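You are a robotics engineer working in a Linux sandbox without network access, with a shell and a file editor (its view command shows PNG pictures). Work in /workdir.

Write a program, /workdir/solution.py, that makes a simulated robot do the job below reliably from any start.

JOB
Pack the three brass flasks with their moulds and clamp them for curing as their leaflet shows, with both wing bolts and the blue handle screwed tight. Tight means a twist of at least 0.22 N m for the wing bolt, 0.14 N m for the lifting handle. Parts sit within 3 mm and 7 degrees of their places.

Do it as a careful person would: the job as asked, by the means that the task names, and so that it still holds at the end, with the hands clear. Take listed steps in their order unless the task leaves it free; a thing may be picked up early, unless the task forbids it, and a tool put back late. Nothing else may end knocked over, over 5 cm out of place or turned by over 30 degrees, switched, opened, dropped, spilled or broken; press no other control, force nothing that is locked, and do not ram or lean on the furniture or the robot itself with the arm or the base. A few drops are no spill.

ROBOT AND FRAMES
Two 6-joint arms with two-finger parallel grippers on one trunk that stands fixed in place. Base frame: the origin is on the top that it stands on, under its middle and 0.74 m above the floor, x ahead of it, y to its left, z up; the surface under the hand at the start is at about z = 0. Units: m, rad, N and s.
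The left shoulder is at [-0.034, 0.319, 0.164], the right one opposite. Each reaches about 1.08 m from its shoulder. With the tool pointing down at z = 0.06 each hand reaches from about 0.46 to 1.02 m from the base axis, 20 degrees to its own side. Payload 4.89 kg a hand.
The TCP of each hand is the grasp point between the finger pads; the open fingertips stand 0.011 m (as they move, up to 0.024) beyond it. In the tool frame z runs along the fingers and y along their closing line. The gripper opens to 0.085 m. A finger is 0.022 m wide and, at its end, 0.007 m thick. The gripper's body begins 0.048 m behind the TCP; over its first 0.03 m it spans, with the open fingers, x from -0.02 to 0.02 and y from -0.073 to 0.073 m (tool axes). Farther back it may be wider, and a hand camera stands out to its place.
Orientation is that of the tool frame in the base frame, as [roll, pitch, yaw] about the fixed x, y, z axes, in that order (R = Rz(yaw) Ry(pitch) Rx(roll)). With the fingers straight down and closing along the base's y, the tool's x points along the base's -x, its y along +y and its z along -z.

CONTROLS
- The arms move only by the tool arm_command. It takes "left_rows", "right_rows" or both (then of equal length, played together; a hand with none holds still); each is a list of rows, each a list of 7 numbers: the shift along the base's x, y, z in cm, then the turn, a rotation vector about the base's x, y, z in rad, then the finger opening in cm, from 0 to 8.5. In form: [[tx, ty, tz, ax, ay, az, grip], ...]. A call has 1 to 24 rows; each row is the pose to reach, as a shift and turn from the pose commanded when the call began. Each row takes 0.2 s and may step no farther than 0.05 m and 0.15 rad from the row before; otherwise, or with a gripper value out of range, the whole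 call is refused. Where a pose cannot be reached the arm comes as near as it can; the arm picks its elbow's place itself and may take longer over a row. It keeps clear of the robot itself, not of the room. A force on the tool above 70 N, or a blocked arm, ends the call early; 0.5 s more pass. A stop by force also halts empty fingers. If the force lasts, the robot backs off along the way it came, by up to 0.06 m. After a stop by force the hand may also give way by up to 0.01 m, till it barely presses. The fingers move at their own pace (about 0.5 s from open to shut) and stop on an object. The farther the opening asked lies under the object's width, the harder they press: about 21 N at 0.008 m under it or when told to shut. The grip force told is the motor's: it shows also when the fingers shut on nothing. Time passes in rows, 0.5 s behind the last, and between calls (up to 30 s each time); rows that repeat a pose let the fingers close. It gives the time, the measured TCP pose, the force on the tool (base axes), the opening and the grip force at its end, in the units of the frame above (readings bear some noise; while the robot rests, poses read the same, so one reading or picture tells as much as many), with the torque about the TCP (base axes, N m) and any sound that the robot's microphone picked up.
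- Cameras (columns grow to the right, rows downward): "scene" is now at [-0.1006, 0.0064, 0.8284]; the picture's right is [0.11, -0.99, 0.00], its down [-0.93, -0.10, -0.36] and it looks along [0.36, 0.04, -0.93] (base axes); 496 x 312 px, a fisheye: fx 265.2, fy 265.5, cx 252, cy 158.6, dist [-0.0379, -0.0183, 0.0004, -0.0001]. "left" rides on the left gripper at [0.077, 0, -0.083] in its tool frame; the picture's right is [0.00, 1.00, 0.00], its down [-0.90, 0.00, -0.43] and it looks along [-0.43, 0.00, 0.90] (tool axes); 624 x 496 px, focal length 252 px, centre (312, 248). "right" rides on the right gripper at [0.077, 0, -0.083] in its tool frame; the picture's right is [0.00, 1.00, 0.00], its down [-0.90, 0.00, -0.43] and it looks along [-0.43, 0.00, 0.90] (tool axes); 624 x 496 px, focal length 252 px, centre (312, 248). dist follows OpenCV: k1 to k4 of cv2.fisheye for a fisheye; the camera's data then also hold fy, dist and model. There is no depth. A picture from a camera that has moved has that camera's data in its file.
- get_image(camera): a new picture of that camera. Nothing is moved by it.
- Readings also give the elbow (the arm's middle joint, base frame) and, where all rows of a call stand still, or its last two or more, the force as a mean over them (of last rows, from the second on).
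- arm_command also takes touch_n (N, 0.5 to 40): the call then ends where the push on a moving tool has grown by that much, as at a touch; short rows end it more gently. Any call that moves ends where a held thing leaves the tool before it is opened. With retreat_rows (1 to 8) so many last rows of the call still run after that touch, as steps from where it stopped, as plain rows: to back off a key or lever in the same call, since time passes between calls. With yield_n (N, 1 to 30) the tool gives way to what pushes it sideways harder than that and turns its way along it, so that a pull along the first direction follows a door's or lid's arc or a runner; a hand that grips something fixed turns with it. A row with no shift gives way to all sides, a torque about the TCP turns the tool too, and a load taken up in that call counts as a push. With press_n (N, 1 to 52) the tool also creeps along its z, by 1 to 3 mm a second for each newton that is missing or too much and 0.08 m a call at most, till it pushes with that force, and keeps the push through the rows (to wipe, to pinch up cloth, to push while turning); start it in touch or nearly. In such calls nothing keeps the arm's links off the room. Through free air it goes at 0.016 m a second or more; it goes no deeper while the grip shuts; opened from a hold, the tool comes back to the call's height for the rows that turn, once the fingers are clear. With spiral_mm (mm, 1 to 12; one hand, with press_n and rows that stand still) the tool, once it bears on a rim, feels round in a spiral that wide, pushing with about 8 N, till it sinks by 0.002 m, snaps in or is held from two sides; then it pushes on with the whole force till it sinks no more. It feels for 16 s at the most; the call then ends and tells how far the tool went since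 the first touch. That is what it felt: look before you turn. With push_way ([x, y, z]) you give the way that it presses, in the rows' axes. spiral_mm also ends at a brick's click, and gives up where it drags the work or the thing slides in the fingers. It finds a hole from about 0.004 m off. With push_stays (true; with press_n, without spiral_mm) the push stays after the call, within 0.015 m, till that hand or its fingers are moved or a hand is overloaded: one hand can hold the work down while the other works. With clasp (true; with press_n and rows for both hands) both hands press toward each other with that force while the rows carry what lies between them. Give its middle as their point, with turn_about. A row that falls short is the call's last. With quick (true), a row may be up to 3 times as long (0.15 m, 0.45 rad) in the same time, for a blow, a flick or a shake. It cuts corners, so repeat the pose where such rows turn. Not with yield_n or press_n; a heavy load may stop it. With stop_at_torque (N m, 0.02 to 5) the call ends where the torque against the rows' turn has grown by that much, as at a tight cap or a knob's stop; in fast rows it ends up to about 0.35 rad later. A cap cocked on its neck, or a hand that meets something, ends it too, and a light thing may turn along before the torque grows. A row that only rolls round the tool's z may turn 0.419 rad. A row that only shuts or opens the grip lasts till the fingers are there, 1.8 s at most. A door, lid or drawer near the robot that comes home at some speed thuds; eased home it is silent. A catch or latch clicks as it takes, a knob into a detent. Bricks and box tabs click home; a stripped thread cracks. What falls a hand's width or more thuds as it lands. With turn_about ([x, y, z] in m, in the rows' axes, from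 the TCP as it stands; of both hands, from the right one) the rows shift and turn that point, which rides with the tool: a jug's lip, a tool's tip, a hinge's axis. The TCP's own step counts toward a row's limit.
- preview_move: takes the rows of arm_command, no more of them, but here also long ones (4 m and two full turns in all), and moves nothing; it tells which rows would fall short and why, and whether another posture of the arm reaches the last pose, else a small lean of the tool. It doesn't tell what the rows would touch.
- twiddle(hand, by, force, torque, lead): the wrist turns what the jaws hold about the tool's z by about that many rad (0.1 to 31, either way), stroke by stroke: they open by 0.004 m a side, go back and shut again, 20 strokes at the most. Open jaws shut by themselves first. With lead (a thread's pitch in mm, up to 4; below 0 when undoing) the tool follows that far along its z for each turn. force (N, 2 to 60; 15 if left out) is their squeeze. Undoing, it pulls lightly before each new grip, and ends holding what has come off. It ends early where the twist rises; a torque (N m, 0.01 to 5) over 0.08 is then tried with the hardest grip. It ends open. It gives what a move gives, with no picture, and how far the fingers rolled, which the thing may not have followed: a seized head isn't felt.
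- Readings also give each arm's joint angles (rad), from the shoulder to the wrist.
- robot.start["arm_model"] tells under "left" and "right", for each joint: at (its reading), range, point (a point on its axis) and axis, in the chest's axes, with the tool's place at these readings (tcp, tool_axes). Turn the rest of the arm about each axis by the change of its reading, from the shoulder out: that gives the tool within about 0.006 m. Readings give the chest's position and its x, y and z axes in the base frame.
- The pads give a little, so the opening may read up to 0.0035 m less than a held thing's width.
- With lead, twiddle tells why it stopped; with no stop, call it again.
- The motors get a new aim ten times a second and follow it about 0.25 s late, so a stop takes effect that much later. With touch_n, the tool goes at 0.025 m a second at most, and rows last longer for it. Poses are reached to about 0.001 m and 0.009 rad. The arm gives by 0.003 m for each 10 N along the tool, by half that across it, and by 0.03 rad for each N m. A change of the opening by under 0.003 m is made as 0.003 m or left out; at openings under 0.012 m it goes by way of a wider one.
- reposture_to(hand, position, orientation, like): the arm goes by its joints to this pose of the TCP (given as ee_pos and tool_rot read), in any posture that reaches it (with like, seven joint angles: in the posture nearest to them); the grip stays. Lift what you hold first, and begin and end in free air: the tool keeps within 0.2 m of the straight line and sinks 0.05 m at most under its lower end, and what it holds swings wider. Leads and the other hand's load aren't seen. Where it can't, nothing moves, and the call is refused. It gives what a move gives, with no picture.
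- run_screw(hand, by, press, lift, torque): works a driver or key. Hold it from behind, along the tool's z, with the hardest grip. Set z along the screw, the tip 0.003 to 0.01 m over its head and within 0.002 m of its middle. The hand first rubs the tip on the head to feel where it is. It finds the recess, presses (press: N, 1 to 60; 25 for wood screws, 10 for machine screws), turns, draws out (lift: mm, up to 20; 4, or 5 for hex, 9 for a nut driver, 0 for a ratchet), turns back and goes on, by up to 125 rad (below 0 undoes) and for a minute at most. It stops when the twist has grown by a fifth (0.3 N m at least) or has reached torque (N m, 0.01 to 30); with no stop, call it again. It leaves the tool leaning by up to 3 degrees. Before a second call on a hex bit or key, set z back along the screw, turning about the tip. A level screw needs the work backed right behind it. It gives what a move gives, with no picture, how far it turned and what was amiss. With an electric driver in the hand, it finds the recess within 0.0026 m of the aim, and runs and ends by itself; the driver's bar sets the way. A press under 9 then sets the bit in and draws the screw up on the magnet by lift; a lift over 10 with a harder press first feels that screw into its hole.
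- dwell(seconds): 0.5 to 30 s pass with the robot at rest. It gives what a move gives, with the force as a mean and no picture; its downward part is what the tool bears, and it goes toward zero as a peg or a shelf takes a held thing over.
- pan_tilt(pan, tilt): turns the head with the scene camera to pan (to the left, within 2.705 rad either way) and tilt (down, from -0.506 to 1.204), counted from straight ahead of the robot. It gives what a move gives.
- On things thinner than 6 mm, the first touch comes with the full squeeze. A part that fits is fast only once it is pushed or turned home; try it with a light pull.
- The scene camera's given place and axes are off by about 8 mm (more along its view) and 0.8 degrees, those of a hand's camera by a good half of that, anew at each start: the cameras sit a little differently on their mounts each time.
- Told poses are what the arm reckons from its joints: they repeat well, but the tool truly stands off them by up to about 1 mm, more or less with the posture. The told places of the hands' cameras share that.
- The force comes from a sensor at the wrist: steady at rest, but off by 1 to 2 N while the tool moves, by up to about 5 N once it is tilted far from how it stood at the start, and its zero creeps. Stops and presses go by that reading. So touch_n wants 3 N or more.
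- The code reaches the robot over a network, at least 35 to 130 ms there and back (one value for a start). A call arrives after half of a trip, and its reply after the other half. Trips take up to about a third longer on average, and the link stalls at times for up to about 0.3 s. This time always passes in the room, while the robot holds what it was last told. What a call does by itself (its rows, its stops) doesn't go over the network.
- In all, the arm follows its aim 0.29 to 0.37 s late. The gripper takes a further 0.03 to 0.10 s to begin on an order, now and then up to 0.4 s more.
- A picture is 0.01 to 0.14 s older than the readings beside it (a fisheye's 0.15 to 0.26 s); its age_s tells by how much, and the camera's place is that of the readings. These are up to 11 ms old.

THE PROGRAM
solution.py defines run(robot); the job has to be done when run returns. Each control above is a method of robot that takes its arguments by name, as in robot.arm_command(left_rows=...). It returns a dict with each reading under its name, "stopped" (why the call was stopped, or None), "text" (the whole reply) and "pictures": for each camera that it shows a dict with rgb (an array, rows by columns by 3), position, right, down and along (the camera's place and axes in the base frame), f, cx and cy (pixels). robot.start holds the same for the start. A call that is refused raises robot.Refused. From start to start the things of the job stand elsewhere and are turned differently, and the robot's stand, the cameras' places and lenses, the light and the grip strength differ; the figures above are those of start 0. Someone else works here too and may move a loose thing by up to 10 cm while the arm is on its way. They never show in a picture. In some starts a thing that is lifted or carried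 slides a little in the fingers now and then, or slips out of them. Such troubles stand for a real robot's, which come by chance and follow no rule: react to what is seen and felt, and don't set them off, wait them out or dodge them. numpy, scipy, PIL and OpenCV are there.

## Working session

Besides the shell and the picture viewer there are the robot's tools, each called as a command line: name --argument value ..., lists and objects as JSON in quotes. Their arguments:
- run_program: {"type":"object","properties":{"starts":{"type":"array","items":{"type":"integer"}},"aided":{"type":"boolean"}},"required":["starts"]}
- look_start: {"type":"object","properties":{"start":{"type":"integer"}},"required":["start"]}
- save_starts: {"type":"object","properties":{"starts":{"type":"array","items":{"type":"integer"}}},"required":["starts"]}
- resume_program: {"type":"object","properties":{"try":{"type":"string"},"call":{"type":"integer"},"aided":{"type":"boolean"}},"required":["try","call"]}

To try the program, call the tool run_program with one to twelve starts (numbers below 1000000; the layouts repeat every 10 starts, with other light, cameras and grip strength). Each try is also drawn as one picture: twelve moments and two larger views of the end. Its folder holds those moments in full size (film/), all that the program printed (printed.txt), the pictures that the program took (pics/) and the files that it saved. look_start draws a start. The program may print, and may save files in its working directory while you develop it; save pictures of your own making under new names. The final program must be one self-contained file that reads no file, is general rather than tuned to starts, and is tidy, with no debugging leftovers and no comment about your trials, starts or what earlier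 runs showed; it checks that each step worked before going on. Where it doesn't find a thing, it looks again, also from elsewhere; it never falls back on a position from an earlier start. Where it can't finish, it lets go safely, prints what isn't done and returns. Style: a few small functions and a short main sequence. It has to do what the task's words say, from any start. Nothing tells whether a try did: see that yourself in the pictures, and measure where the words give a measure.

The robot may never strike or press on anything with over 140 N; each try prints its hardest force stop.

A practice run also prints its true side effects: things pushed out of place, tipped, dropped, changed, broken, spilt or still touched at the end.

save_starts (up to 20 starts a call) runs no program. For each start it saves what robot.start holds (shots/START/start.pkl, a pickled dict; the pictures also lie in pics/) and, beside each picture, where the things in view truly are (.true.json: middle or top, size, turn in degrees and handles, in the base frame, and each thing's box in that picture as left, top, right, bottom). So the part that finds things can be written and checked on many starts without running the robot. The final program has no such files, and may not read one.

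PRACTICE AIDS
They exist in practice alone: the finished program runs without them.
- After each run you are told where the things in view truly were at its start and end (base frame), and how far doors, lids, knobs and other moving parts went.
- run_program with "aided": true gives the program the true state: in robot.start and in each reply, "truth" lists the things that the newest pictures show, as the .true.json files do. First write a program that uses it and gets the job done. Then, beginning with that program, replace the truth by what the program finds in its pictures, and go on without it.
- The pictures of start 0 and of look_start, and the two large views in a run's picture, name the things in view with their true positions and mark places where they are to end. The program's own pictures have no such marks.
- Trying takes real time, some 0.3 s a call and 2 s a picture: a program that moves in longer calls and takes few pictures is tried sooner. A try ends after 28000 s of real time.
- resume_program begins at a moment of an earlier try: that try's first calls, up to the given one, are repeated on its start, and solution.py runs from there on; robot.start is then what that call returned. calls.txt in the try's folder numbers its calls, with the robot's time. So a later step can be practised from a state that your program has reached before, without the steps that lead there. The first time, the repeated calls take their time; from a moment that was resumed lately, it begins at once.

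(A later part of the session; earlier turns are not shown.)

```bash
cd /workdir/dev; cat p4_motion.py
```

```text
# ---------------------------------------------------------------- moving

WIDE, PLAY, SQUEEZE = 0.085, 0.009, 0.008
RISE, PITCH, GIVE = 0.055, 0.00125, 0.00033


def holding(load, width):
    """Spheres round the hand and its load."""
    return np.vstack([hand_spheres(width), np.insert(load.points[::6], 3, 0.003, axis=1)])


class Arm:
    """An arm with its hand and camera.

    `aim`: the pose last commanded; `gripping`: the width gripped; `load`: what is carried, in the tool frame;
    `source`: the thing as it lay before, and the sideways approach by which it was taken.
    """

    def __init__(self, robot, side):
        self.robot, self.side, self.reading = robot, side, robot.start
        self.mount, self.bias, self.out_of_reach = np.zeros(7), np.zeros(3), []
        self.aim, self.opening, self.gripping, self.pushing = self.pose, WIDE, 0.0, 0
        self.load = self.source = None

    def read(self, name):
        return np.array(self.reading[f"{self.side}_{name}"])

    @property
    def pose(self):
        pose = shift(*self.read("ee_pos") + self.bias + self.mount[6] * UP)
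        pose[:3, :3] = Rotation.from_euler("xyz", self.read("tool_rot")).as_matrix()
        return pose

    @property
    def joints(self):
        return np.delete(self.read("joint angles"), 2)

    @property
    def hand(self):
        return holding(self.load, self.gripping) if self.load else hand_spheres(self.gripping or self.opening)

    def send(self, steps, **options):
        opening = max(self.gripping - SQUEEZE, 0) if self.gripping else self.opening
        rows = [[*(step * [100, 100, 100, 1, 1, 1]).tolist(), 100 * opening] for step in steps]
        self.reading = self.robot.arm_command(**{f"{self.side}_rows": rows}, **options)
        if self.gripping and abs(self.read("grip_width") - self.gripping) > 0.003:
            self.aim, self.load = self.pose, None
            raise Failed(f"the {self.side} hand does not hold its part")
        return self.reading["stopped"]

    def play(self, steps, **stop):
        """Plays six-vectors counted from the aim, and tells whether the stop asked for ended them."""
        way, stopped = steps[-1], self.send(steps, **stop)
        goal = self.aim = moved(self.aim, way)
        if stopped and way.any():
            self.aim = moved(goal, way * (offset(goal, self.pose) @ way) / (way @ way))
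        miss = offset(self.aim, self.pose) * [1, 1, not self.pushing, 1, 1, 1]
        if norm(miss[:3]) > 0.005 or norm(miss[3:]) > 0.05 or stopped and not stop:
            is_held_back = not stopped and norm(self.read("force")) > 10
            self.aim = goal if is_held_back else self.pose
            self.out_of_reach.append(goal)
            raise Failed(stopped or f"the {self.side} arm fell short")
        self.aim = moved(self.aim, 0.2 * miss)
        return bool(stopped)

    def close(self, width):
        self.gripping = width
        self.play([np.zeros(6)])

    def open(self):
        self.gripping, self.load = 0.0, None
        self.play([np.zeros(6)])
        self.push(0)

    def push(self, newtons):
        """Bears down on what is gripped, by commanding the hand as far below its aim as the arm gives under that force."""
        more, self.pushing = newtons - self.pushing, newtons
        if more:
            self.send([np.array([0, 0, -GIVE * more, 0, 0, 0])])

    def press(self, **search):
        self.send([np.zeros(6)] * 2, press_n=6, push_way=[0, 0, -1], **search)
        self.aim = self.pose

    def follow(self, poses):
        for first in range(0, len(poses), 24):
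            self.play([offset(self.aim, pose) for pose in poses[first:first + 24]])

    def line(self, pose, **stop):
        way = offset(self.aim, pose)
        count = int(max(norm(way[:3]) / 0.04, norm(way[3:]) / 0.13)) + 1
        return self.play([way * (k + 1) / count for k in range(count)], **stop)

    def roll(self, angle, rise=0.0):
        """Turns clockwise about the vertical."""
        way = np.array([0, 0, rise, 0, 0, -angle])
        self.play([way * share for share in np.linspace(0, 1, int(abs(angle) / 0.41) + 2)[1:]])

    def sweep(self, start, end):
        """Moves along a straight line in joint space."""
        ends = np.linspace(start, end, 25)
        steps = np.array([offset(*pair) for pair in itertools.pairwise(forward(self.side, q)[0] for q in ends)])
        count = int(24 * max(norm(steps[:, :3], axis=1).max() / 0.04, norm(steps[:, 3:], axis=1).max() / 0.125)) + 1
        self.follow([forward(self.side, q)[0] for q in [*np.linspace(start, end, count + 1)[1:], end]])

    def look(self):
        """A new view. The camera's place is told more truly than the tool's, so it corrects the latter."""
        picture = self.robot.get_image(camera=self.side)["pictures"][self.side]
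        view = View(picture, self.mount, float(self.read("grip_width")))
        self.bias += (view.tool - self.pose)[:3, 3]
        return view


# ---------------------------------------------------------------- keeping clear

READY = np.array([0.0, 0.0, 0.5, 0.5, np.pi / 2, 0.0])
REST = {"left": READY, "right": np.array([1.2, 0.0, 0.4, 0.4, np.pi / 2, 1.2])}
MAST = np.vstack([beads((0, 0, 0, 52), (0, 0, 60, 52), 3), beads((55, 0, 105, 32), (-60, 0, 105, 40), 5),
                  beads((15, 0, 120, 38), (-240, 0, 730, 38), 18), beads((-100, 0, 840, 85), (-200, 0, 840, 85), 2)])
PEDESTAL = beads((60, -420, 0, 96), (60, -420, 170, 86), 5)
# The controller keeps the fingers' knuckles well away from the foot of either arm.
KNUCKLES, FEET = beads((0, -54, -45, 15), (0, 54, -45, 15), 2), beads((60, -420, 25, 114), (60, 420, 25, 114), 2)
OVERHANG = 0.106
LEVERS = np.array([0.8, 0.8, 0.6, 0.35, 0.3, 0.1])


def ridge(frame, profile, low=-2000, high=2000):
    """A solid with a profile of (x, z) in mm, drawn out along the frame's y."""
    return planes_of(prism(np.array(profile, float), low, high, axes=(0, 2, 1))) @ inv(frame)


def floor(height):
    return ridge(shift(z=height), [(-2000, 0), (2000, 0), (2000, -500), (-2000, -500)])


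class Bench:
    """The things on the table, those that are packed, those whose place is unsure, and the solids of the room."""

    def __init__(self, robot):
        self.left, self.right = self.arms = [Arm(robot, side) for side in ("left", "right")]
        self.things, self.packed, self.unsure, self.first_views = [], [], [], []
        self.next_seat, self.left_edge = np.eye(4), -np.inf
        self.strokes, self.torques = collections.Counter(), collections.Counter()
        self.room = [floor(0.06), ridge(np.eye(4), [(300, 0), (900, 0), (900, 200), (300, 200)])]

    def other(self, arm):
        return self.right if arm is self.left else self.left

    def without(self, thing):
        bench = copy.copy(self)
        bench.things = [other for other in self.things if other is not thing]
        return bench

    def gap(self, points):
        """How far some points keep from all things, seen from above."""
        return cdist(points[::3, :2], np.vstack([thing.points[::3, :2] for thing in self.things])).min()

    def loose(self, kind):
        return [thing for thing in self.things if thing.kind is kind and thing not in self.packed]


class Space:
    """All that one arm has to keep clear of, with the other arm where it is or at the given joints."""

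    def __init__(self, bench, arm, other_joints=None, extra=()):
        other = bench.other(arm)
        tool, links = forward(other.side, other.joints if other_joints is None else other_joints)
        self.side, self.out_of_reach, self.pedestal = arm.side, arm.out_of_reach, carried(MIRROR[arm.side], PEDESTAL)
        self.spheres = np.vstack([MAST, carried(MIRROR[other.side], PEDESTAL), grown(links, 0.015),
                                  grown(carried(tool, other.hand), 0.008)])
        self.solids = np.vstack([[*bench.room, *extra], *(thing.solids for thing in bench.things)])

    def pinch(self, joints, hand, margin=0.0):
        """By how much the arm lacks ample room, in mm; infinite where it comes too close to something."""
        if joints is None:
            return np.inf
        tool, links = forward(self.side, joints)
        hand = carried(tool, hand)
        own = np.vstack([hand, links])
        heights = np.maximum(self.solids[..., :3] @ own[:, :3].T + self.solids[..., 3:], 0)
        gaps = np.minimum(np.hypot(heights[:, :20].max(1), heights[:, 20:].max(1)).min(0), apart(own, self.spheres))
        gaps[:len(hand)] = np.minimum(gaps[:len(hand)], apart(hand, np.vstack([self.pedestal, grown(links[:20], 0.022)])))
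        gaps, radii = np.r_[gaps, apart(carried(tool, KNUCKLES), FEET)] - margin, np.r_[own[:, 3], KNUCKLES[:, 3]]
        return np.inf if (gaps < 1.1 * radii).any() else max((1.7 * radii - gaps).max(), 0) / MM

    def pinch_at(self, poses, hand):
        """The worst pinch over tool poses that follow each other without the wrist having to unwind."""
        joints = [inverse(self.side, pose) for pose in poses]
        if any(q is None for q in joints) or np.abs(np.diff(joints, axis=0)).max(initial=0) > 1.5:
            return np.inf
        if any((np.abs(pose - bad) < [0.15, 0.15, 0.15, 0.025]).all() for bad in self.out_of_reach for pose in poses):
            return np.inf
        worst = 0.0
        for q in joints:
            worst = max(worst, self.pinch(q, hand)) if worst < np.inf else worst
        return worst

    def is_free(self, start, end, hand, margin=0.0):
        count = int(span(start, end) / 0.02) + 2
        return all(self.pinch(q, hand, margin) < np.inf for q in np.linspace(start, end, count)[1:])

    def has_exit(self, pose, hand):
        joints = inverse(self.side, pose)
        return any(self.pinch(q, hand, 0.014) < np.inf for q in exits(self, joints, hand))


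def apart(spheres, others):
    """How far the middle of each sphere lies from the nearest of the others."""
    return (cdist(spheres[:, :3], others[:, :3]) - others[:, 3]).min(1)


def span(*joints):
    return (np.abs(np.diff(joints, axis=0)) @ LEVERS).sum()


def exits(space, joints, hand, margin=0.0):
    """The joints themselves and those that can be reached from them by rising or drawing back."""
    tool, upright = forward(space.side, joints)[0], np.r_[joints[0], READY[1:5], joints[5]]
    ways = [inverse(space.side, shift(z=height) @ tool) for height in (0.04, 0.08, 0.13, 0.2)]
    ways += [inverse(space.side, shift(z=0.035) @ tool @ shift(y=aside)) for aside in (-0.035, 0.035)]
    ways += [joints + share * (upright - joints) for share in (0.15, 0.3, 0.6, 1.0)]
    return (tuple(q) for q in [joints, *ways] if q is not None and (q is joints or space.is_free(joints, q, hand, margin)))


def route(bench, arm, goal, end_margin):
    """The shortest of some ways over the things to the goal's joints, with a wide margin if there is one."""
    start, hand = arm.joints, arm.hand
    near, far = Space(bench, arm), Space(bench, arm, extra=[floor(0.028)])
    if near.pinch(goal, hand, end_margin) < np.inf:
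        ends = [list(exits(near, joints, hand, -0.003)) for joints in (start, goal)]
        for margin in (0.014, 0.004):
            is_free = functools.cache(lambda a, b: far.is_free(np.array(a), np.array(b), hand, margin))
            firsts, lasts = ([q for q in end if is_free(q, q)] for end in ends)
            ways = [(a, *hub, b) for a in firsts for b in lasts for hub in ([], [tuple(READY)])]
            for way in sorted(ways, key=lambda way: span(start, *way, goal)):
                if all(is_free(*leg) for leg in itertools.pairwise(way)):
                    return [start, *way, goal]
    raise NoWay(f"the {arm.side} arm finds no free way")


def swing(bench, arm, goal, margin=0.0):
    for leg in itertools.pairwise(route(bench, arm, goal, margin)):
        if span(*leg):
            arm.sweep(*leg)


def travel(bench, arm, pose, margin=-0.002):
    swing(bench, arm, inverse(arm.side, pose), margin)


def rest(bench, arm):
    if span(arm.joints, REST[arm.side]) > 0.03 and not arm.load:
        swing(bench, arm, REST[arm.side])
```

```bash
cd /workdir/dev; cat p5_survey.py; cat hooks.py
```

```text
# ---------------------------------------------------------------- surveying

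KIT = [BASE, PLATE, HANDLE, *MOULDS, *FLASK * 3, SPRING, SPRING]
BOARD_WIDTH = 0.42
OVERVIEW = [shift(0.3, y, z) @ pointing_down(yaw * DEG, tilt * DEG) for y, z, yaw, tilt in (
    (0.12, 0.3, 90, 0), (-0.08, 0.3, 90, 0), (-0.27, 0.3, 90, 0), (-0.41, 0.28, 90, 20), (-0.26, 0.28, 170, 0), (0, 0.28, 180, 0))]
ANGLES = [(180, 0), (180, 25), (90, 25), (90, -20), (20, 15), (270, 20), (270, -20), (135, 0), (225, 0)]
ASLANT = [(180, 20), (120, 25), (60, 20), (240, 20), (0, 10), (180, 0), (90, 0), (270, 0)]


def vantages(place, distance=0.25, angles=ANGLES):
    """Tool poses from which the camera sees a place from many sides."""
    sight = apply(CAMERA, np.array([0, -0.14, 1]) * distance)
    return [shift(*place) @ pointing_down(yaw * DEG, tilt * DEG) @ shift(*-sight) for yaw, tilt in angles]


def views_from(bench, arm, poses, count=6):
    """Views from the first of the poses that the arm can get to."""
    rest(bench, bench.other(arm))
    views = []
    for pose in poses:
        with contextlib.suppress(NoWay):
            if len(views) < count:
                travel(bench, arm, pose, -0.002 if arm.load else 0.012)
                views.append(arm.look())
    if not views:
        raise NoWay(f"the {arm.side} camera cannot be brought to look")
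    return views


def views_of_stack(bench, count):
    """Views of the stack from aslant."""
    middle = np.r_[bench.packed[0].place[:2], max(part.place[2] for part in bench.packed) * 0.7]
    return views_from(bench, bench.left, vantages(middle, 0.28, ASLANT), count)


def wider_views(bench, views):
    """The views, and then time and again with more from further places."""
    yield views
    for arm, y in ((bench.left, -0.25), (bench.left, 0.05), (bench.right, -0.4), (bench.left, -0.1)):
        with contextlib.suppress(NoWay):
            views = views + views_from(bench, arm, vantages([0.3, y, 0], 0.36), 4)
        yield views


def fence(bench):
    """A solid over the unknown things that lie to the left of every part seen so far."""
    bench.left_edge = max(bench.left_edge, *(thing.points[:, 1].max() for thing in bench.things))
    frame = shift(y=bench.left_edge + 0.012) @ turn("z", np.pi / 2)
    return ridge(frame, [(0, 0), (900, 0), (900, 140), (40, 140)], high=-200)


def room_round(bench, views):
    """The table, the wall on the right, the leaflet's board ahead, and the fence on the left."""
    brightness, middle = mosaic(views, 0.0)[0][..., 0].copy(), bench.packed[0].place[:2]
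    x, y = (np.vstack([part.points for part in bench.things if part.kind in KIT])[:, :2] - middle).T
    wall = boundary(brightness, middle + [0.09, 0], [-np.pi / 2], -y.min())
    board = boundary(brightness, middle + [0, 0.08], np.arange(-6, 6.1, 0.75) * DEG, x.max() - 0.015)
    end = right_end(brightness, board, BOARD_WIDTH) - 0.02
    return [floor(0.0), ridge(wall, [(0, 0), (500, 0), (500, 2000), (0, 2000)]),
            ridge(board, [(0, 0), (500, 0), (500, 270), (143, 270)], low=end / MM), fence(bench)]


def calibrate(bench, arm, views=()):
    """Finds how the camera sits on the hand, from views of the flat parts from several sides."""
    views = [*views, *views_from(bench, arm, vantages(bench.packed[0].place), 5)]
    flat = [thing for thing in bench.things if thing.kind in (BASE, PLATE, *FLASK)]
    fit(views, flat, UPRIGHT * 0.001, bench.things, (12, 9, 7, 6, 5, 4), arm.mount)
    fit(views, flat, UPRIGHT, bench.things, (7, 6, 5, 4, 3, 2, 2, 2), arm.mount)
    if np.median([support(views, thing, bench.things) for thing in flat]) < 0.45:
        raise Failed(f"the {arm.side} camera could not be calibrated")


def missing(things):
    wanted = [*KIT, BOLT, BOLT]
    for thing in things:
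            wanted.remove(thing.kind)
    return wanted


def recognise(views):
    """The things that the views show, on the table and in the rack."""
    things = identify(views, KIT)
    for handle in [thing for thing in things if thing.kind is HANDLE]:
        rack, _ = rack_round(views, handle)
        things.append(rack)
        for x in RACK_HOLES:
            bolt, score = best_fit(views, BOLT, [rack.pose @ shift(x * MM) @ IN_RACK[BOLT]], LEANING, things)
            things += [bolt] * int(score > 0.35)
    return things


def find_kit(bench, views):
    for more_views in wider_views(bench, views):
        things = recognise(more_views)
        if not missing(things):
            return things
    raise Failed(f"the {missing(things)[0].name} is not to be found")


def survey(bench):
    """Finds the kit and the room round it, and calibrates both hand cameras."""
    arm = bench.left
    travel(bench, arm, OVERVIEW[0])
    bench.right.sweep(bench.right.joints, READY)
    views = bench.first_views = views_from(bench, arm, OVERVIEW)
    anchors = [thing for kind in (BASE, PLATE, UPPER, *MOULDS[1:])
               for thing, _ in proposals(views, kind, np.eye(4), KIT.count(kind))]
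    fit(views, anchors, UPRIGHT, anchors, (9, 9, 7, 6, 5, 4, 3, 3), arm.mount)
    bench.things = find_kit(bench, views)
    bench.packed = bench.loose(BASE)
    bench.room = room_round(bench, views)
    calibrate(bench, arm, views)
    calibrate(bench, bench.right)


def find_stack(bench, views):
    """Finds the base with all that is packed on it, where it stood or elsewhere."""
    moves = [base.pose @ inv(bench.packed[0].pose) for base, _ in proposals(views, BASE, np.eye(4), 3)]
    stack, _ = best_fit(views, as_one(bench.packed), [np.eye(4), *moves], UPRIGHT, [])
    for part in bench.packed:
        part.pose = stack.pose @ part.pose


def is_still_there(bench, views, thing):
    seen, score = best_fit(views, thing.kind, [thing.pose], standing(thing.kind), bench.without(thing).things)
    return score > 0.33 and norm(seen.middle - thing.middle) < 0.005


def look_closely(bench, guess):
    """Near views from several sides of something that may be there."""
    scene = copy.copy(bench)
    scene.things = [*bench.things, guess]
    poses = [pose for distance in (0.22, 0.28) for pose in vantages(guess.middle, distance, ASLANT)]
    return views_from(scene, bench.left, poses, 4)


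def find_again(bench, thing, views):
    """Finds a part that fell or was moved, by looking closely at the likeliest places."""
    kind, scene, tried = thing.kind, bench.without(thing).things, []
    poses = [bench.next_seat] if thing.has_fallen else [thing.pose, bench.next_seat]
    for more_views in wider_views(bench, views):
        for guess in guesses(more_views, silhouette(kind), [thing.pose, bench.next_seat], scene, bench.first_views)[:4]:
            if all(norm(guess.middle - place) > 0.015 for place in tried):
                tried.append(guess.middle)
                near = look_closely(bench.without(thing), guess)
                seen, score = examine(near, kind, guess, scene)
                if score > 0.47:
                    return settled(near, seen, [pose[2, 3] for pose in poses], scene)
    raise Failed(f"the {kind.name} is not to be found")


# ================================================================ development hooks
import pickle as _pk, traceback as _tb, base64 as _b64
np.set_printoptions(precision=1, suppress=True, linewidth=250)
_LOG, _LOOKS, _S = open("log.txt", "w", buffering=1), [], dict(calls=0, clock=0.0, truth=[], bench=None, step=0, skip=0, packed=[])
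def _log(*a): print("%4d %6.1f" % (_S["calls"], _S["clock"]), *a, file=_LOG)
def _name(a): return a.kind.name if isinstance(a, Thing) else a.name if isinstance(a, Kind) else a.side if isinstance(a, Arm) else "%.3g" % a if isinstance(a, (int, float)) else ""
def _d(a, b): d = offset(a, b); return np.r_[d[:3] * 1000, d[3:] / DEG]
def _truth(thing):
    key = {"lower half": "lower", "upper half": "upper", "pressure plate": "plate", "wing bolt": "bolt"}.get(thing.kind.name, thing.kind.name.split()[-1])
    c = apply(thing.pose, np.array([0, 0, .013 if key == "mould" else thing.kind.points[:, 2].max() / 2]))
    T = [t for t in _S["truth"] if key in t["name"] and (key == "base" or "base" not in t["name"])]
    if not T: return ""
    t = min(T, key=lambda t: norm(np.array(t["centre"]) - c))
    if norm(np.array(t["centre"]) - c) > .03: return ""
    return "err %s yaw %.1f tilt %s" % ((c - t["centre"]) * 1000, (heading(thing.pose) / DEG - t["yaw"] + 45) % 90 - 45, t.get("tilt"))
class _Robot:
    def __init__(s, r): s.r, s.start, s.Refused = r, r.start, r.Refused
    def __getattr__(s, n):
        def call(**k):
            r = getattr(s.r, n)(**k); _S["calls"] += 1; _S["clock"] = r.get("clock", _S["clock"])
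            if n == "get_image" and r.get("truth"): _S["truth"] = r["truth"]["things"] if isinstance(r["truth"], dict) else r["truth"]
            if n == "arm_command":
                side = "left" if "left_rows" in k else "right"
                odd = [l[:260] for l in r["text"].splitlines() if not l.startswith(("clock", "left_", "right_", "chest", "head", "left joints", "right joints", "stopped", "truth"))]
                if odd or r["stopped"] and "as much as was asked" not in r["stopped"]: _log("   !", side, (r["stopped"] or "")[:200] * ("as much as was asked" not in (r["stopped"] or "")), odd, r[side + "_force"])
            return r
        return call
def _wrap(name, after=None, before=None):
    f = globals()[name]
    def g(*a, **k):
        b = before(*a) if before else None
        try: r = f(*a, **k)
        except Failed as e:
            if after: _log(name, *map(_name, a), "FAILED", e)
            raise
        if after: _log(name, *[n for n in map(_name, a) if n], after(r, b, *a))
        return r
    globals()[name] = g
_look = Arm.look
def _lk(arm):
    v = _look(arm); b = _S["bench"]
    _LOOKS.append(dict(call=_S["calls"], side=arm.side, mount=arm.mount.copy(), opening=float(arm.read("grip_width")), tool=v.tool, aim=arm.aim, things=[(t.kind.name, t.pose) for t in b.things], packed=[b.things.index(t) for t in b.packed], load=arm.load and (arm.load.kind.name, arm.load.pose), truth=_S["truth"]))
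    _pk.dump(_LOOKS, open("looks.pkl", "wb")); return v
Arm.look = _lk
_wrap("calibrate", lambda r, _, b, a, *v: a.mount * 1000)
_wrap("recognise", lambda r, _, v: "%d views, missing %s" % (len(v), [k.name for k in missing(r)]))
def _tl(t): return np.arccos(np.clip(t.pose[2, 2], -1, 1)) / DEG
_wrap("examine", lambda r, _, v, k, g, sc: "%d views %.2f at %s tilt %.0f %s" % (len(v), r[1], r[0].middle * 1000, _tl(r[0]), _truth(r[0])))
_wrap("find_again", lambda r, _, b, t, v: "from %s to %s tilt %.0f fallen %s %s" % (t.place * 1000, r.place * 1000, _tl(r), r.has_fallen, _truth(r)))
_wrap("lay_down", lambda r, _, b, a, g, *x: "at %s tilt %.0f" % (g[:3, 3] * 1000, _tl(Thing(None, g))))
_wrap("take", lambda r, _, b, t, p: "%s cost %.1f tilt %.0f aside %.0f w %.4f g %.1f" % (p.arm.side, p.cost, np.arccos(-p.arm.aim[2, 2] * .9999) / DEG, p.grip.aside * 1000, p.arm.read("grip_width"), p.arm.read("grasp_force")))
def _mid(t, p): return p @ shift(*t.kind.points.mean(0))
_wrap("refit", lambda r, p, v, t, sc, *l: "%s+%d s %.2f moved %s %s" % (t[0].kind.name, len(t) - 1, support(v, Thing(as_one(t), np.eye(4)), [x for x in sc if x not in t]), _d(_mid(t[0], p), _mid(t[0], t[0].pose))[[0, 1, 5]], _truth(t[0])), lambda v, t, *a: t[0].pose)
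_bf = best_fit
def best_fit(*a):
    r = _bf(*a); _S["fits"] = _S.get("fits", [])[-1:] + [r]; return r
_wrap("sight_load", lambda r, p, v, l: "s %.2f/%.2f slid %s (free %s) %s" % (*[f[1] for f in _S["fits"]], _d(np.eye(4), inv(p) @ l.pose)[:5], _d(np.eye(4), inv(v.tool @ p) @ _S["fits"][1][0].pose)[[0, 2, 4]], _truth(Thing(l.kind, v.tool @ l.pose))), lambda v, l: l.pose)
_wrap("sight_spring", lambda r, p, v, l: "s %.2f/%.2f slid %s %s" % (*[f[1] for f in _S["fits"]], _d(np.eye(4), inv(p) @ l.pose)[:5], _truth(Thing(l.kind, v.tool @ l.pose))), lambda v, l: l.pose)
_wrap("has_taken_hold", lambda r, _, a, w: "%s" % r)
_wrap("set_down", lambda r, _, b, a, g: "%s miss %s F %s" % (r, _d(g, a.pose @ a.load.pose), a.read("force")))
_wrap("find_screw", lambda r, p, v, t: "s %.2f moved %s %s" % (_S["fits"][-1][1], _d(p, t.pose)[[0, 1, 5]], _truth(t)), lambda v, t: t.pose)
_wrap("insert", lambda r, _, b, k, seat: "on seat %s on base %s" % (_d(seat(), r.pose)[[0, 1, 5]], _d(b.packed[0].pose, r.pose)[[0, 1, 5]]), lambda b, k, seat: _save(b, k.name))
_roll = Arm.roll
def _rl(a, angle, *r, **k):
    _roll(a, angle, *r, **k)
    if angle > 0 and a.gripping: _S.setdefault("T", []).append("%.0f" % (a.read("ft_torque")[2] * 100)); _S["end"] = "at %s F %s w %.1f g %.0f" % (a.pose[:3, 3] * 1000, a.read("force"), a.read("grip_width") * 1000, a.read("grasp_force"))
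Arm.roll = _rl
_wrap("stroke", lambda r, i, a, *_: "idle %.0f/%.0f %s %s" % (i * 100, a.read("ft_torque")[2] * 100, " ".join(_S.pop("T")), _S["end"]), lambda a, *_: a.read("ft_torque")[2])
def _yaws(b, arm):
    arm.look(); B = [t for t in _S["truth"] if "base" in t["name"]] or [dict(centre=b.packed[0].place, yaw=heading(b.packed[0].pose) / DEG)]; B = B[0]; p = np.array(B["centre"])
    return "base %.0f,%.0f " % tuple(p[:2] * 1000) + " ".join("%d:%.0f,%.0f/%.0f" % (round(t["centre"][2] * 1000), *((t["centre"] - p)[:2] * 1000), (t["yaw"] - B["yaw"] + 90) % 180 - 90) for t in sorted(_S["truth"], key=lambda t: t["centre"][2]) if norm(t["centre"][:2] - p[:2]) < .02 and "mould" not in t["name"] and "base" not in t["name"] and "handle" not in t["name"])
_wrap("tighten", lambda r, n, b, *a: _yaws(b, b.left) if _S["truth"] and n < _S["calls"] else "", lambda b, t, q: (b.torques[t] < q and _save(b, "tighten"), _S["calls"])[1])
_wrap("square_up", lambda r, _, b, *a: _yaws(b, b.left) if _S["truth"] else "", lambda b, *a: _save(b, "square up"))
_wrap("put_back", lambda r, _, b, *a: "")
_wrap("recover", lambda r, _, b: [(t.kind.name[:5], (t.place * 1000).round().tolist(), round(np.arccos(min(t.pose[2, 2], 1)) / DEG)) for t in b.things if t not in b.packed and (t.pose[2, 2] < .999 or t.place[2] > .005)], lambda b: _save(b, "recover"))
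def _save(b, what):
    _pk.dump(dict(things=[(t.kind.name, t.pose) for t in b.things], packed=[b.things.index(t) for t in b.packed], room=b.room, arms=[(x.mount, x.bias, x.aim, x.opening) for x in b.arms], work=[(b.strokes[t], b.torques[t]) for t in b.packed], seat=b.next_seat, edge=b.left_edge, fallen=[t.has_fallen for t in b.things], unsure=[(b.things.index(t) if t in b.things else -1, t.kind.name, t.pose) for t in b.unsure]), open("state%04d.pkl" % _S["calls"], "wb"))
    _log("==", what)
_init = Bench.__init__
def _bi(b, robot): _init(b, robot); _S["bench"] = b
Bench.__init__ = _bi
def _resume(blob, calls):
    st = _pk.loads(_b64.b64decode(blob)); K = {k.name: k for k in [*KIT, BOLT, RACK]}
    def sv(b):
        b.things = [Thing(K[n], p) for n, p in st["things"]]; b.packed = [b.things[i] for i in st["packed"]]; b.room = st["room"]
        for x, (m, bias, aim, op) in zip(b.arms, st["arms"]): x.mount, x.aim, x.opening = m, aim, op; x.bias = bias if np.shape(bias) == (3,) else np.zeros(3)
        for t, (n, q) in zip(b.packed, st.get("work", [])): b.strokes[t], b.torques[t] = n, q
        if st.get("expected"): b.next_seat = st["expected"][1]; b.unsure = [Thing(K[n.name], shift(.3, 0, 0)) for n in missing(b.things)]
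        else:
            b.next_seat, b.left_edge = st["seat"], st["edge"]; b.unsure = [b.things[i] if i >= 0 else Thing(K[n], p) for i, n, p in st["unsure"]]
            for t, f in zip(b.things, st["fallen"]): t.has_fallen = f
        b.first_views = [View(p, b.left.mount, WIDE) for p in [dict(p, rgb=cv2.imdecode(np.frombuffer(p["rgb"], "u1"), 1)) for p in st.get("pics", [])]]
        _S.update(calls=calls)
    globals()["survey"] = sv
_run = run
def run(robot):
    try: _run(_Robot(robot))
    except Exception: _log(_tb.format_exc()); raise
    finally: _log("end")
_play = Arm.play
def _pl(a, steps, **k):
    goal = moved(a.aim, steps[-1])
    try: return _play(a, steps, **k)
    except Failed as e:
        _log("   play failed:", e, "miss", _d(goal, a.pose), "F", a.read("force"), "at", a.pose[:3, 3] * 1000, "q", a.joints.round(2).tolist(), _S.pop("T", "")); raise
Arm.play = _pl
_wrap("sight_bolt", lambda r, p, b, a, v: "s %.2f change %s other %s %s" % (min(f[1] for f in _S["fits"]), _d(a.pose @ p, a.pose @ a.load.pose), b.other(a).side, _truth(Thing(BOLT, a.pose @ a.load.pose))), lambda b, a, v: a.load.pose)
_wrap("draw_out", lambda r, _, b, a, p: "%s from %s to %s" % (a.side, p[4][:3, 3] * 1000, p[5][:3, 3] * 1000))
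```

```bash
cd /workdir/dev; sed -n 250,292p p6_job.py; cat x2.py; cat par.sh; cat t11.py | head -40
```

```text
    arm.opening = WIDE


def take_one(bench, kind, seat):
    """Lifts a part of a kind, first one that has fallen, lies on the stack or would be hemmed in by it; gives the plan."""
    things = bench.loose(kind)
    if len(things) > 1 and kind in FLASK:
        things.sort(key=lambda thing: -hardship(bench, thing))
    for thing in sorted(things, key=lambda thing: (not thing.has_fallen, norm((thing.place - seat[:3, 3])[:2]) > 0.03)):
        if plan := plan_to(bench, thing, seat):
            take(bench, thing, plan)
            return plan
        if thing.has_fallen and (plan := plan_aside(bench, thing)):
            take(bench, thing, plan)
            lay_down(bench, plan.arm, plan.goal)
            raise Failed(f"the fallen {kind.name} had to be laid down anew")
    for thing in things:
        if kind in FLASK and (slide := best_slide(bench, thing, seat)):
            bench.unsure.append(thing)
            draw_out(bench, *slide)
            raise Failed(f"the {kind.name} had to be slid out of a cramped place")
    raise NoWay(f"there is no room to take the {kind.name}")


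def slipped(tool, load, shifts, drops, swings):
    """Poses that a load may have got into by sliding along the pads (mm), down them (mm) and swinging (degrees)."""
    pinch = tool @ shift(z=fingertip(load.kind.width) - 0.008)
    return [shift(z=-z * MM) @ pinch @ shift(x * MM) @ turn("y", swing * DEG) @ inv(pinch) @ tool @ load.pose
            for x, z, swing in itertools.product(shifts, drops, swings)]


def slid_down(view, kind, pose):
    """The pose to which a load has clearly slid down between the fingers; else the pose given."""
    slid, _ = best_fit([view], kind, [shift(z=-z * MM) @ pose for z in (0, 3, 6, 9)], SLID, [])
    drop = pose[2, 3] - slid.place[2]
    return shift(z=-drop) @ pose if drop > LEAST_SLIP else pose


def sight_spring(view, load):
    spring, score = best_fit([view], SPRING, [slid_down(view, SPRING, view.tool @ load.pose)], AS_GRIPPED, [])
    if score < 0.3:
        raise Failed("the spring has shifted in the fingers")
    load.pose = inv(view.tool) @ spring.pose
_KEY = {"lower half": "lower", "upper half": "upper", "pressure plate": "plate", "wing bolt": "bolt"}
def _drop(b, thing, rng, wild):
    goal = b.packed[0].pose @ shift(z=.06)
    plan = best_plan(b, thing, goal)
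    if not plan: raise NoWay("no plan")
    take(b, thing, plan); arm = plan.arm
    for _ in range(200):
        way = np.r_[(goal[:2, 3] - arm.aim[:2, 3]) * rng.uniform(0, .45) + rng.normal(0, .015, 2), rng.uniform(.0, .05), rng.normal(0, wild, 2), rng.normal(0, .3)]
        if Space(b, arm).pinch_at([moved(arm.aim, way * s) for s in (.25, .5, .75, 1)], arm.hand) < np.inf and Space(b, arm).has_exit(moved(arm.aim, way), hand_spheres(WIDE)): break
    else: way = np.zeros(6)
    arm.line(moved(arm.aim, way)); at = (arm.aim @ arm.load.pose)
    arm.opening = min(arm.opening + .02, WIDE); arm.open(); arm.line(shift(z=.03) @ arm.aim); arm.opening = WIDE
    return at
def persist(b):
    rng = np.random.default_rng(int(abs(b.left.mount[0]) * 1e7)); cases = []
    m = rng.permutation(3)
    for kind in (MOULDS[m[0]], LID, LOWER, SPRING, MOULDS[m[1]], UPPER, HANDLE, BOLT, PLATE, LID, BOLT):
        try:
            things = b.loose(kind); thing = things[rng.integers(len(things))]
            at = _drop(b, thing, rng, .15 if kind in (BOLT, SPRING, HANDLE) else .5)
            key = _KEY.get(kind.name, kind.name.split()[-1]); first = len(_LOOKS)
            views_from(b, b.left, vantages(np.r_[at[:2, 3], .01], .3), 1)
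            def new():
                T = [t for l in _LOOKS[first:] for t in l["truth"] if key in t["name"] and "base" not in t["name"] and "rack" not in t["name"]]
                T = [t for t in T if all(norm(np.array(t["centre"][:2]) - o.place[:2]) > .008 for o in b.things if o.kind.name.split()[-1] == kind.name.split()[-1])]
                return min(T, key=lambda t: norm(t["centre"][:2] - at[:2, 3])) if T else None
            t = new()
            if t and t["tilt"] < 4 and kind not in IN_RACK:
                _log("DROP", kind.name, "upright", t); b.things.append(Thing(kind, shift(*t["centre"][:2]) @ turn("z", t["yaw"] * DEG))); continue
            far = len(_LOOKS); views_from(b, b.left, OVERVIEW); t = new()
            p = np.array(t["centre"]) if t else np.r_[at[:2, 3], .01]
            near = len(_LOOKS); views_from(b, b.left, vantages(p + rng.normal(0, .004, 3), .2, ASLANT), 4); t = new()
            _log("DROP", kind.name, t, "from", at[:3, 3] * 1000)
            cases.append(dict(kind=kind.name, truth=t, far=[l["call"] for l in _LOOKS[far:near]], near=[l["call"] for l in _LOOKS[near:]], at=at)); _pk.dump(cases, open("cases.pkl", "wb"))
            if t:
                ghost = copy.copy(LOWER if kind not in (SPRING, HANDLE) else SPRING); ghost.name = "ghost " + kind.name
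                b.things.append(Thing(ghost, shift(*t["centre"][:2], max(0, t["foot_top_z"][1] - .03)) @ turn("z", t["yaw"] * DEG)))
        except Failed as e:
            _log("skip", kind.name, e); let_go(b)
export OMP_NUM_THREADS=1 OPENBLAS_NUM_THREADS=1; cd /workdir/dev; (timeout 560 python3 $1 ${2:-0 1 2 3 4} > ../tmp/o1.txt 2>&1 & timeout 560 python3 $1 ${3:-5 6 7 8 9} > ../tmp/o2.txt 2>&1; wait); cat ../tmp/o1.txt ../tmp/o2.txt
from t10 import *
import lib
KINDS={k.name:k for k in [*KIT,BOLT,RACK]}
def load(s,R):
    b=R.bench=Bench(R); T,b.room=pickle.load(open(f'../tmp/world{s}.pkl','rb')); b.things=[Thing(KINDS[n],p) for n,p in T]; b.packed=b.loose(BASE); return b
class V: pass
def look(arm): v=V(); v.tool=arm.aim; return v
def sb(bench,arm,own):
    bolt = arm.aim @ arm.load.pose
    angles = [(heading(arm.aim) / DEG + way * yaw, tilt) for yaw in (90, 120, 60, 140, 40) for way in (1, -1) for tilt in (40, 25)]
    v=views_from(bench, bench.other(arm), vantages(bolt[:3, 3], 0.3, angles), 1)[0]; rest(bench,bench.other(arm))
    out.append('side%+.0f'%(((heading(v.tool)-heading(arm.aim))/DEG+180)%360-180))
def stub():
    sd=lib.set_down; lib.set_down=lambda *a:sd(*a) or True
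    Arm.look=look; lib.visible_edges=lambda *a:[]; Arm.press=lambda a,**k:None; lib.sight_load=lib.sight_spring=lambda v,l:None; lib.find_screw=lambda v,t:None; lib.sight_bolt=sb; lib.fit=lambda *a,**k:None; lib.support=lambda *a,**k:1
    def sv(b): room=b.room; b.room=Bench(b.left.robot).room; travel(b,b.left,OVERVIEW[0]); b.right.sweep(b.right.joints,READY); rest(b,b.right); b.room=room; rest(b,b.left); out.append('rv%d'%len(views_from(b,b.right,vantages(b.packed[0].place),9)))
    lib.survey=sv; su=lib.views_of_stack; lib.views_of_stack=lambda b,n:(lambda v:out.append("sv"+",".join("%.0f"%(heading(x.tool)/DEG%360) for x in v)) or v)(su(b,n)); lib.recover=lambda b:b.unsure.clear()
    n=[0]; do=lib.draw_out
    def draw_out(b,arm,path):
        t=min(b.things,key=lambda t:norm(t.place[:2]-path[4][:2,3])); w=(path[5]-path[4])[:3,3]; do(b,arm,path); t.pose=shift(*w*(1-.012/norm(w)))@t.pose; out.append('DRAW%s%s yaw%.0f tilt%.0f'%(arm.side[0],w.round(3),heading(path[0])/DEG,np.arccos(-path[0][2,2])/DEG))
    lib.draw_out=draw_out
    def st(arm,kind,angle,torque,free):
        arm.roll(angle,0); n[0]+=1; return n[0]%2==0
    lib.stroke=st
    tk=lib.take
    def take(b,t,p):
        sp=Space(b,p.arm,REST[b.other(p.arm).side]); g=p.grip; tl=np.arcsin(-g.pose[0,2]); d=(g.pose-grip_on(t.kind,tl))[:3,3]*1000; pin=sp.pinch_at(approach(t.pose@g.spin@g.pose,g.aside),hand_spheres(g.opening))
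        out.append(t.kind.name[:3]+('R' if p.arm.side=='right' else '')+('%+.0f'%(tl/DEG) if abs(tl)>.01 else '')+('x%.0f'%d[0] if abs(d[0])>1 else '')+('s' if g.aside else '')+('^' if d[2]>1 else '')+('n' if g.opening<t.kind.width+.008 else '')+('(%.0f)'%pin if pin>2.5 else ''))
        return tk(b,t,p)
    lib.take=take; tg=lib.reach_screw
    def gs(b,t): a,x=tg(b,t); out.append('turn:'+a.side[0]); return a,x
    lib.reach_screw=gs
out=[]
if __name__=='__main__':
  stub()
  for s in map(int,sys.argv[1:]):
    R=Fake(s); b=load(s,R); out.clear(); t0=time.time()
    try: lib.survey(b); persist(b); res='ok'
    except Failed as e: res='FAIL '+str(e)
    print(s,res,'t %.0f cpu %.0f'%(R.t,time.time()-t0),' '.join(out),flush=True)
```

```bash
cd /workdir/dev; cat p1_geometry.py p2_shapes.py
```

```text
"""Packs three dental flasks and clamps them, as the FLASK CLAMP leaflet shows.

Parts are found and measured by fitting edge models to the hand cameras' pictures; the same
models serve to plan grasps and paths. Poses are 4 x 4 matrices in the base frame, in metres.
"""
import collections
import contextlib
import copy
import functools
import itertools

import cv2
import numpy as np
from scipy.spatial.distance import cdist
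from scipy.spatial.transform import Rotation

MM = 0.001
DEG = np.pi / 180
UP = np.array([0.0, 0.0, 1.0])


class Failed(Exception):
    """A step did not work."""


class NoWay(Failed):
    """The arm cannot get there safely."""


# ---------------------------------------------------------------- geometry

def shift(x=0.0, y=0.0, z=0.0):
    pose = np.eye(4)
    pose[:3, 3] = x, y, z
    return pose


def turn(axis, angle):
    i, j = {"x": (1, 2), "y": (2, 0), "z": (0, 1)}[axis]
    pose = np.eye(4)
    pose[i, i] = pose[j, j] = np.cos(angle)
    pose[j, i], pose[i, j] = np.sin(angle), -np.sin(angle)
    return pose


def twist(step):
    """The pose of a six-vector: a shift and a rotation vector."""
    pose = shift(*step[:3])
    pose[:3, :3] = Rotation.from_rotvec(step[3:6]).as_matrix()
    return pose


def moved(pose, step):
    """The pose shifted, and turned about its own origin, along the base's axes."""
    return shift(*pose[:3, 3]) @ twist(step) @ shift(*-pose[:3, 3]) @ pose


def offset(start, end):
    """The six-vector that moves one pose to another."""
    return np.r_[end[:3, 3] - start[:3, 3], Rotation.from_matrix(end[:3, :3] @ start[:3, :3].T).as_rotvec()]


def apply(pose, points):
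    return points @ pose[:3, :3].T + pose[:3, 3]


def carried(pose, spheres):
    return np.c_[apply(pose, spheres[:, :3]), spheres[:, 3]]


def grown(spheres, margin):
    return spheres + [0, 0, 0, margin]


def heading(pose):
    return np.arctan2(pose[1, 0], pose[0, 0])


def unit(vectors):
    return vectors / np.maximum(norm(vectors, axis=-1, keepdims=True), 1e-12)


def pointing_down(yaw, tilt=0.0):
    """Tool axes with the camera on the side of yaw and the fingertips tilted away from it."""
    return turn("z", yaw) @ turn("y", tilt) @ turn("x", np.pi)


norm, inv = np.linalg.norm, np.linalg.inv


# ---------------------------------------------------------------- the arms

SHOULDER = np.array([0.06, -0.42, 0.164])
UPPER_ARM, FOREARM, SIDE_OFFSET, WRIST, TOOL = 0.425, 0.392, 0.134, 0.1, 0.242
TOOL_AT_ZERO = np.array([[-1.0, 0, 0, 0], [0, 0, 1, TOOL], [0, 1, 0, 0], [0, 0, 0, 1]])
MIRROR = {"right": np.eye(4), "left": np.diag([1.0, -1, 1, 1])}
JOINT_LOW = np.array([-2.0, -1.5, 0.25, -1.0, 0.5, -2.98])
JOINT_HIGH = np.array([2.0, 1.85, 2.8, 4.6, 2.64, 2.98])


def forward(side, joints):
    """The tool's pose, and spheres (x, y, z, radius) round the arm's links."""
    shoulder = MIRROR[side] @ shift(*SHOULDER) @ turn("z", joints[0]) @ turn("y", joints[1])
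    elbow = shoulder @ shift(z=UPPER_ARM) @ turn("y", joints[2])
    wrist = elbow @ shift(z=FOREARM) @ turn("y", -joints[3])
    tool = wrist @ shift(WRIST, SIDE_OFFSET) @ turn("x", -joints[4]) @ turn("y", joints[5]) @ TOOL_AT_ZERO
    return tool @ MIRROR[side], np.vstack([carried(*link) for link in zip((shoulder, elbow, wrist), LINKS)])


def inverse(side, pose):
    """The joint angles for a pose of the tool, elbow up; None where it is out of reach."""
    centre = shift(*-SHOULDER) @ MIRROR[side] @ pose @ MIRROR[side] @ inv(TOOL_AT_ZERO)
    radius = norm(centre[:2, 3])
    if radius < SIDE_OFFSET + 0.02:
        return None
    pan = np.arctan2(centre[1, 3], centre[0, 3]) - np.arcsin(SIDE_OFFSET / radius)
    local = turn("z", -pan) @ centre
    pitch = np.arctan2(-local[0, 1], -local[2, 1])
    out, up = local[0, 3] - WRIST * np.cos(pitch), local[2, 3] + WRIST * np.sin(pitch)
    cosine = (out ** 2 + up ** 2 - UPPER_ARM ** 2 - FOREARM ** 2) / (2 * UPPER_ARM * FOREARM)
    bend = np.arccos(np.clip(cosine, -1, 1))
    lift = np.arctan2(out, up) - np.arctan2(FOREARM * np.sin(bend), UPPER_ARM + FOREARM * cosine)
    joints = np.array([pan, lift, bend, lift + bend - pitch, np.arccos(np.clip(local[1, 1], -1, 1)),
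                       np.arctan2(-local[1, 0], local[1, 2])])
    return joints if (joints > JOINT_LOW).all() and (joints < JOINT_HIGH).all() else None


def beads(start, end, count):
    """Spheres in a row, from and to (x, y, z, radius) in mm."""
    return np.linspace(start, end, count) * MM


LINKS = [np.vstack([beads((0, 40, 0, 62), (0, 150, 0, 62), 4), beads((0, 138, 50, 50), (0, 138, 400, 50), 8)]),
         np.vstack([beads((0, 10, 0, 60), (0, 150, 0, 60), 4), beads((0, 7, 50, 42), (0, 7, 390, 42), 9)]),
         np.vstack([beads((0, -15, 0, 42), (0, 130, 0, 42), 5), beads((-20, 134, 0, 42), (110, 134, 0, 42), 5)])]


def fingertip(opening):
    """How far the fingertips stand beyond the TCP."""
    return np.sqrt(0.0575 ** 2 - (opening / 2 - 0.0056) ** 2) - 0.033


@functools.lru_cache
def hand_spheres(opening):
    """Spheres round the fingers, their links, the gripper's body and the camera, in the tool frame."""
    gap, tip = opening / 2 / MM, fingertip(opening) / MM
    knuckle, elbow = (gap + 25, tip - 51), (55 + min(gap, 25) * 0.3, -60 - gap * 0.55)
    rows = [beads((0, 0, -118, 40), (0, 0, -260, 42), 7), beads((0, -22, -72, 21), (0, 22, -72, 21), 3),
            beads((81, -5, -97, 22), (81, 5, -97, 22), 2), beads((45, 0, -118, 9), (62, 0, -110, 9), 2),
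            beads((-42, 0, -92, 19), (-42, 0, -110, 19), 2)]
    for s in (-1, 1):
        rows += [beads((x, s * (gap + 3.5), tip - 3, 3.5), (x, s * (gap + 3.5), tip - 36, 3.5), 6) for x in (-8, 0, 8)]
        for x in (-1, 1):
            rows += [beads((7 * x, s * (gap + 9), tip - 12, 4.5), (9 * x, s * (gap + 10), tip - 44, 6), 5),
                     beads((11 * x, s * knuckle[0], knuckle[1], 8), (11 * x, s * elbow[0], elbow[1], 8), 5),
                     beads((12 * x, s * (gap + 7), tip - 50, 8), (12 * x, s * 13, -78, 8), 4)]
    return np.vstack(rows)


# ---------------------------------------------------------------- the parts, in mm

def rounded(a, b, r):
    angles = np.concatenate([np.linspace(k, k + 1, 5) for k in range(4)]) * np.pi / 2
    corners = np.repeat([[1, 1], [-1, 1], [-1, -1], [1, -1]], 5, axis=0) * [a - r, b - r]
    return corners + r * np.c_[np.cos(angles), np.sin(angles)]


def circle(r, x=0.0, count=20):
    angles = np.arange(count) * 2 * np.pi / count
    return np.c_[x + r * np.cos(angles), r * np.sin(angles)]


def prism(outline, low, high=None, axes=(0, 1, 2)):
    """The two end faces of an extruded outline; with one height, the rim of a hole or a pocket."""
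    return np.array([np.c_[outline, np.full(len(outline), z)][:, axes] for z in (low, high) if z is not None]) * MM


def planes_of(faces):
    """Twenty side planes and two end planes (normal, -distance) of a convex prism."""
    low, high = faces
    axis = unit(high[0] - low[0])
    sides = unit(np.cross(np.roll(low, -1, axis=0) - low, axis))
    sides *= np.sign(((low - low.mean(0)) * sides).sum())
    pick = np.arange(20) % len(low)
    normals, corners = np.vstack([sides[pick], -axis, axis]), np.vstack([low[pick], low[0], high[0]])
    return np.c_[normals, -(normals * corners).sum(1)]


def edges_of(faces):
    """Rows of: point, tangent, the normals of the two faces that meet there, 1 if it shows only as an outline."""
    first, ahead = faces[0], np.roll(faces, -1, axis=1)
    if len(faces) == 1:
        lines = [(first, ahead[0], UP, UP, 0)]
    else:
        normals = planes_of(faces)[:, :3]
        sides = normals[:len(first)]
        lines = [(first, ahead[0], sides, normals[20], 0), (faces[1], ahead[1], sides, normals[21], 0),
                 (first, faces[1], sides, np.roll(sides, 1, axis=0), 1)]
    rows = []
    for *vectors, smooth in lines:
        for start, end, one, other in zip(*np.broadcast_arrays(*vectors)):
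            count = max(1, round(norm(end - start) / 0.0025))
            rows += [np.r_[start + (k + 0.5) / count * (end - start), unit(end - start), one, other, smooth]
                     for k in range(count)]
    return np.array(rows)


class Kind:
    """A sort of part: its shape, main body first, its colour, its width between the jaws and how low the fingertips may go.

    `by_outline`: only its outline is matched, in a picture that brings out its colour.
    """

    def __init__(self, name, colour, prisms, width=0.0, tip=0.0, hollow=False, is_round=False, by_outline=False):
        self.name, self.colour, self.body, self.width, self.tip = name, colour, prisms[0], width * MM, tip * MM
        self.hollow, self.is_round, self.by_outline = hollow, is_round, by_outline
        self.solids = np.array([planes_of(faces) for faces in prisms if len(faces) == 2])
        self.edges = np.vstack([edges_of(faces) for faces in prisms])
        self.edges[:, 12] += by_outline
        self.points, self.middle = self.edges[:, :3], self.body.mean((0, 1))


class Thing:
    """A part at a pose. `has_fallen`: it does not stand upright on the table, in the rack or on its seat."""

    def __init__(self, kind, pose, has_fallen=False):
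        self.kind, self.pose, self.has_fallen = kind, pose, has_fallen

    @property
    def solids(self):
        return self.kind.solids @ inv(self.pose)

    @property
    def points(self):
        return apply(self.pose, self.kind.points)

    @property
    def place(self):
        return self.pose[:3, 3]

    @property
    def middle(self):
        return apply(self.pose, self.kind.middle)

    def nudged(self, change):
        """Its pose after a change, given in its own axes, about its middle."""
        return self.pose @ shift(*self.kind.middle) @ change @ shift(*-self.kind.middle)


def as_one(things):
    """Several things as one rigid kind, whose frame is the base frame."""
    kind, edges = copy.copy(things[0].kind), []
    for thing in things:
        vectors = thing.kind.edges[:, 3:12].reshape(-1, 3) @ thing.pose[:3, :3].T
        edges.append(np.c_[thing.points, vectors.reshape(-1, 9), thing.kind.edges[:, 12]])
    kind.solids, kind.edges = np.vstack([thing.solids for thing in things]), np.vstack(edges)
    kind.points, kind.middle = kind.edges[:, :3], things[0].middle
    return kind


@functools.cache
def silhouette(kind):
    """The mere outline of a part's body, which a fit finds from farther off than the part's many edges."""
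    return Kind(kind.name, kind.colour, [kind.body], hollow=kind.hollow, is_round=kind.is_round, by_outline=True)


OCTAGON = np.array([(45.8, -8.1), (45.8, 8.1), (27.8, 23.9), (-27.8, 23.9),
                    (-45.8, 8.1), (-45.8, -8.1), (-27.8, -23.9), (27.8, -23.9)])
POCKET, BOSS = rounded(25.3, 15.2, 8.9), rounded(24.7, 14.6, 8.4)
WING = np.array([(-8.2, 132), (8.2, 132), (21.8, 145), (21.8, 152), (19.6, 154.2), (-19.6, 154.2), (-21.8, 152), (-21.8, 145)])
POSTS, RACK_HOLES, PINS = (-60, 60), (-52.2, 52.2), (-38.5, 38.5)
BRASS, STEEL, RED = (-0.25, 0.8, -0.17), (0.0, 0.0, 0.0), (-0.4, 1.0, 0.45)

BASE = Kind("base", STEEL, [prism(rounded(73.8, 35.9, 11.7), 0, 14), prism(POCKET, 14)]
            + [prism(circle(9, x), 14, 62.4) for x in POSTS] + [prism(circle(6.6, x), 62.4) for x in POSTS])
LOWER = Kind("lower half", BRASS, [prism(OCTAGON, 3.1, 18.8), prism(BOSS, 0, 3.1), prism(rounded(30.8, 20.7, 13.2), 18.8)]
             + [prism(circle(2.4, x, 8), 18.8, 29.3) for x in PINS], width=48, tip=5)
UPPER = Kind("upper half", BRASS, [prism(OCTAGON, 0, 17.9), prism(rounded(29.9, 19.9, 12.5), 17.9)]
             + [prism(circle(2.8, x, 8), 17.9) for x in PINS], width=48, tip=3, hollow=True)
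LID = Kind("lid", BRASS, [prism(OCTAGON, 3.8, 12.1), prism(rounded(29.3, 19.3, 12), 0, 3.8), prism(POCKET, 12.1)],
           width=48, tip=4.2)
FLASK = (LOWER, UPPER, LID)
MOULD = [prism(rounded(29.65, 19.5, 12.6), 2, 18.7), prism(rounded(28.15, 18, 11.1), 20.7)]
MOULDS = [Kind(f"{name} mould", colour, MOULD, width=38.5, tip=13)
          for name, colour in (("yellow", (0.0, 0.95, -0.28)), ("blue", (0.0, -0.39, 0.08)), ("pink", (0.15, 0.44, 0.16)))]
PLATE = Kind("pressure plate", (-0.8, 0.0, 0.0),
             [prism(rounded(74.5, 18.8, 10.7), 3.2, 14.1), prism(BOSS, 0, 3.2), prism(circle(4.4, 0, 12), 14.1)]
             + [prism(circle(5.9, x, 12), 14.1, 20) for x in POSTS] + [prism(circle(4.5, x, 12), 20) for x in POSTS],
             width=38, tip=4.5)
SPRING = Kind("spring", RED, [prism(circle(10.3), 2.8, 25)], width=20, tip=9, is_round=True, by_outline=True)
HANDLE = Kind("handle", (-0.4, -1.1, 0.0), [prism(circle(17.2), 41.3, 58), prism(circle(5, 0, 12), 11.5, 41.3),
                                            prism(circle(8.3), 7.5, 9.1), prism(circle(3.8, 0, 12), 0, 7.5)],
              width=34, tip=42, is_round=True)
ROD = [prism(circle(3.8, 0, 12), 0, 130)]
HEAD = [prism(WING, -2.9, 2.9, axes=(2, 0, 1)), prism(circle(6, 0, 12), 132, 145.5), prism(circle(10.7), 130, 132)]
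BOLT = Kind("wing bolt", STEEL, ROD + HEAD, width=44, tip=142)
BOLT_HEAD, BOLT_SHAFT = Kind("bolt's head", STEEL, HEAD), Kind("bolt's shaft", STEEL, ROD)
RACK = Kind("rack", STEEL, [prism(rounded(70.1, 22.2, 4.3), 0, 33.6)]
            + [prism(circle(4.3, x, 12), 33.6) for x in (0, *RACK_HOLES)])
```

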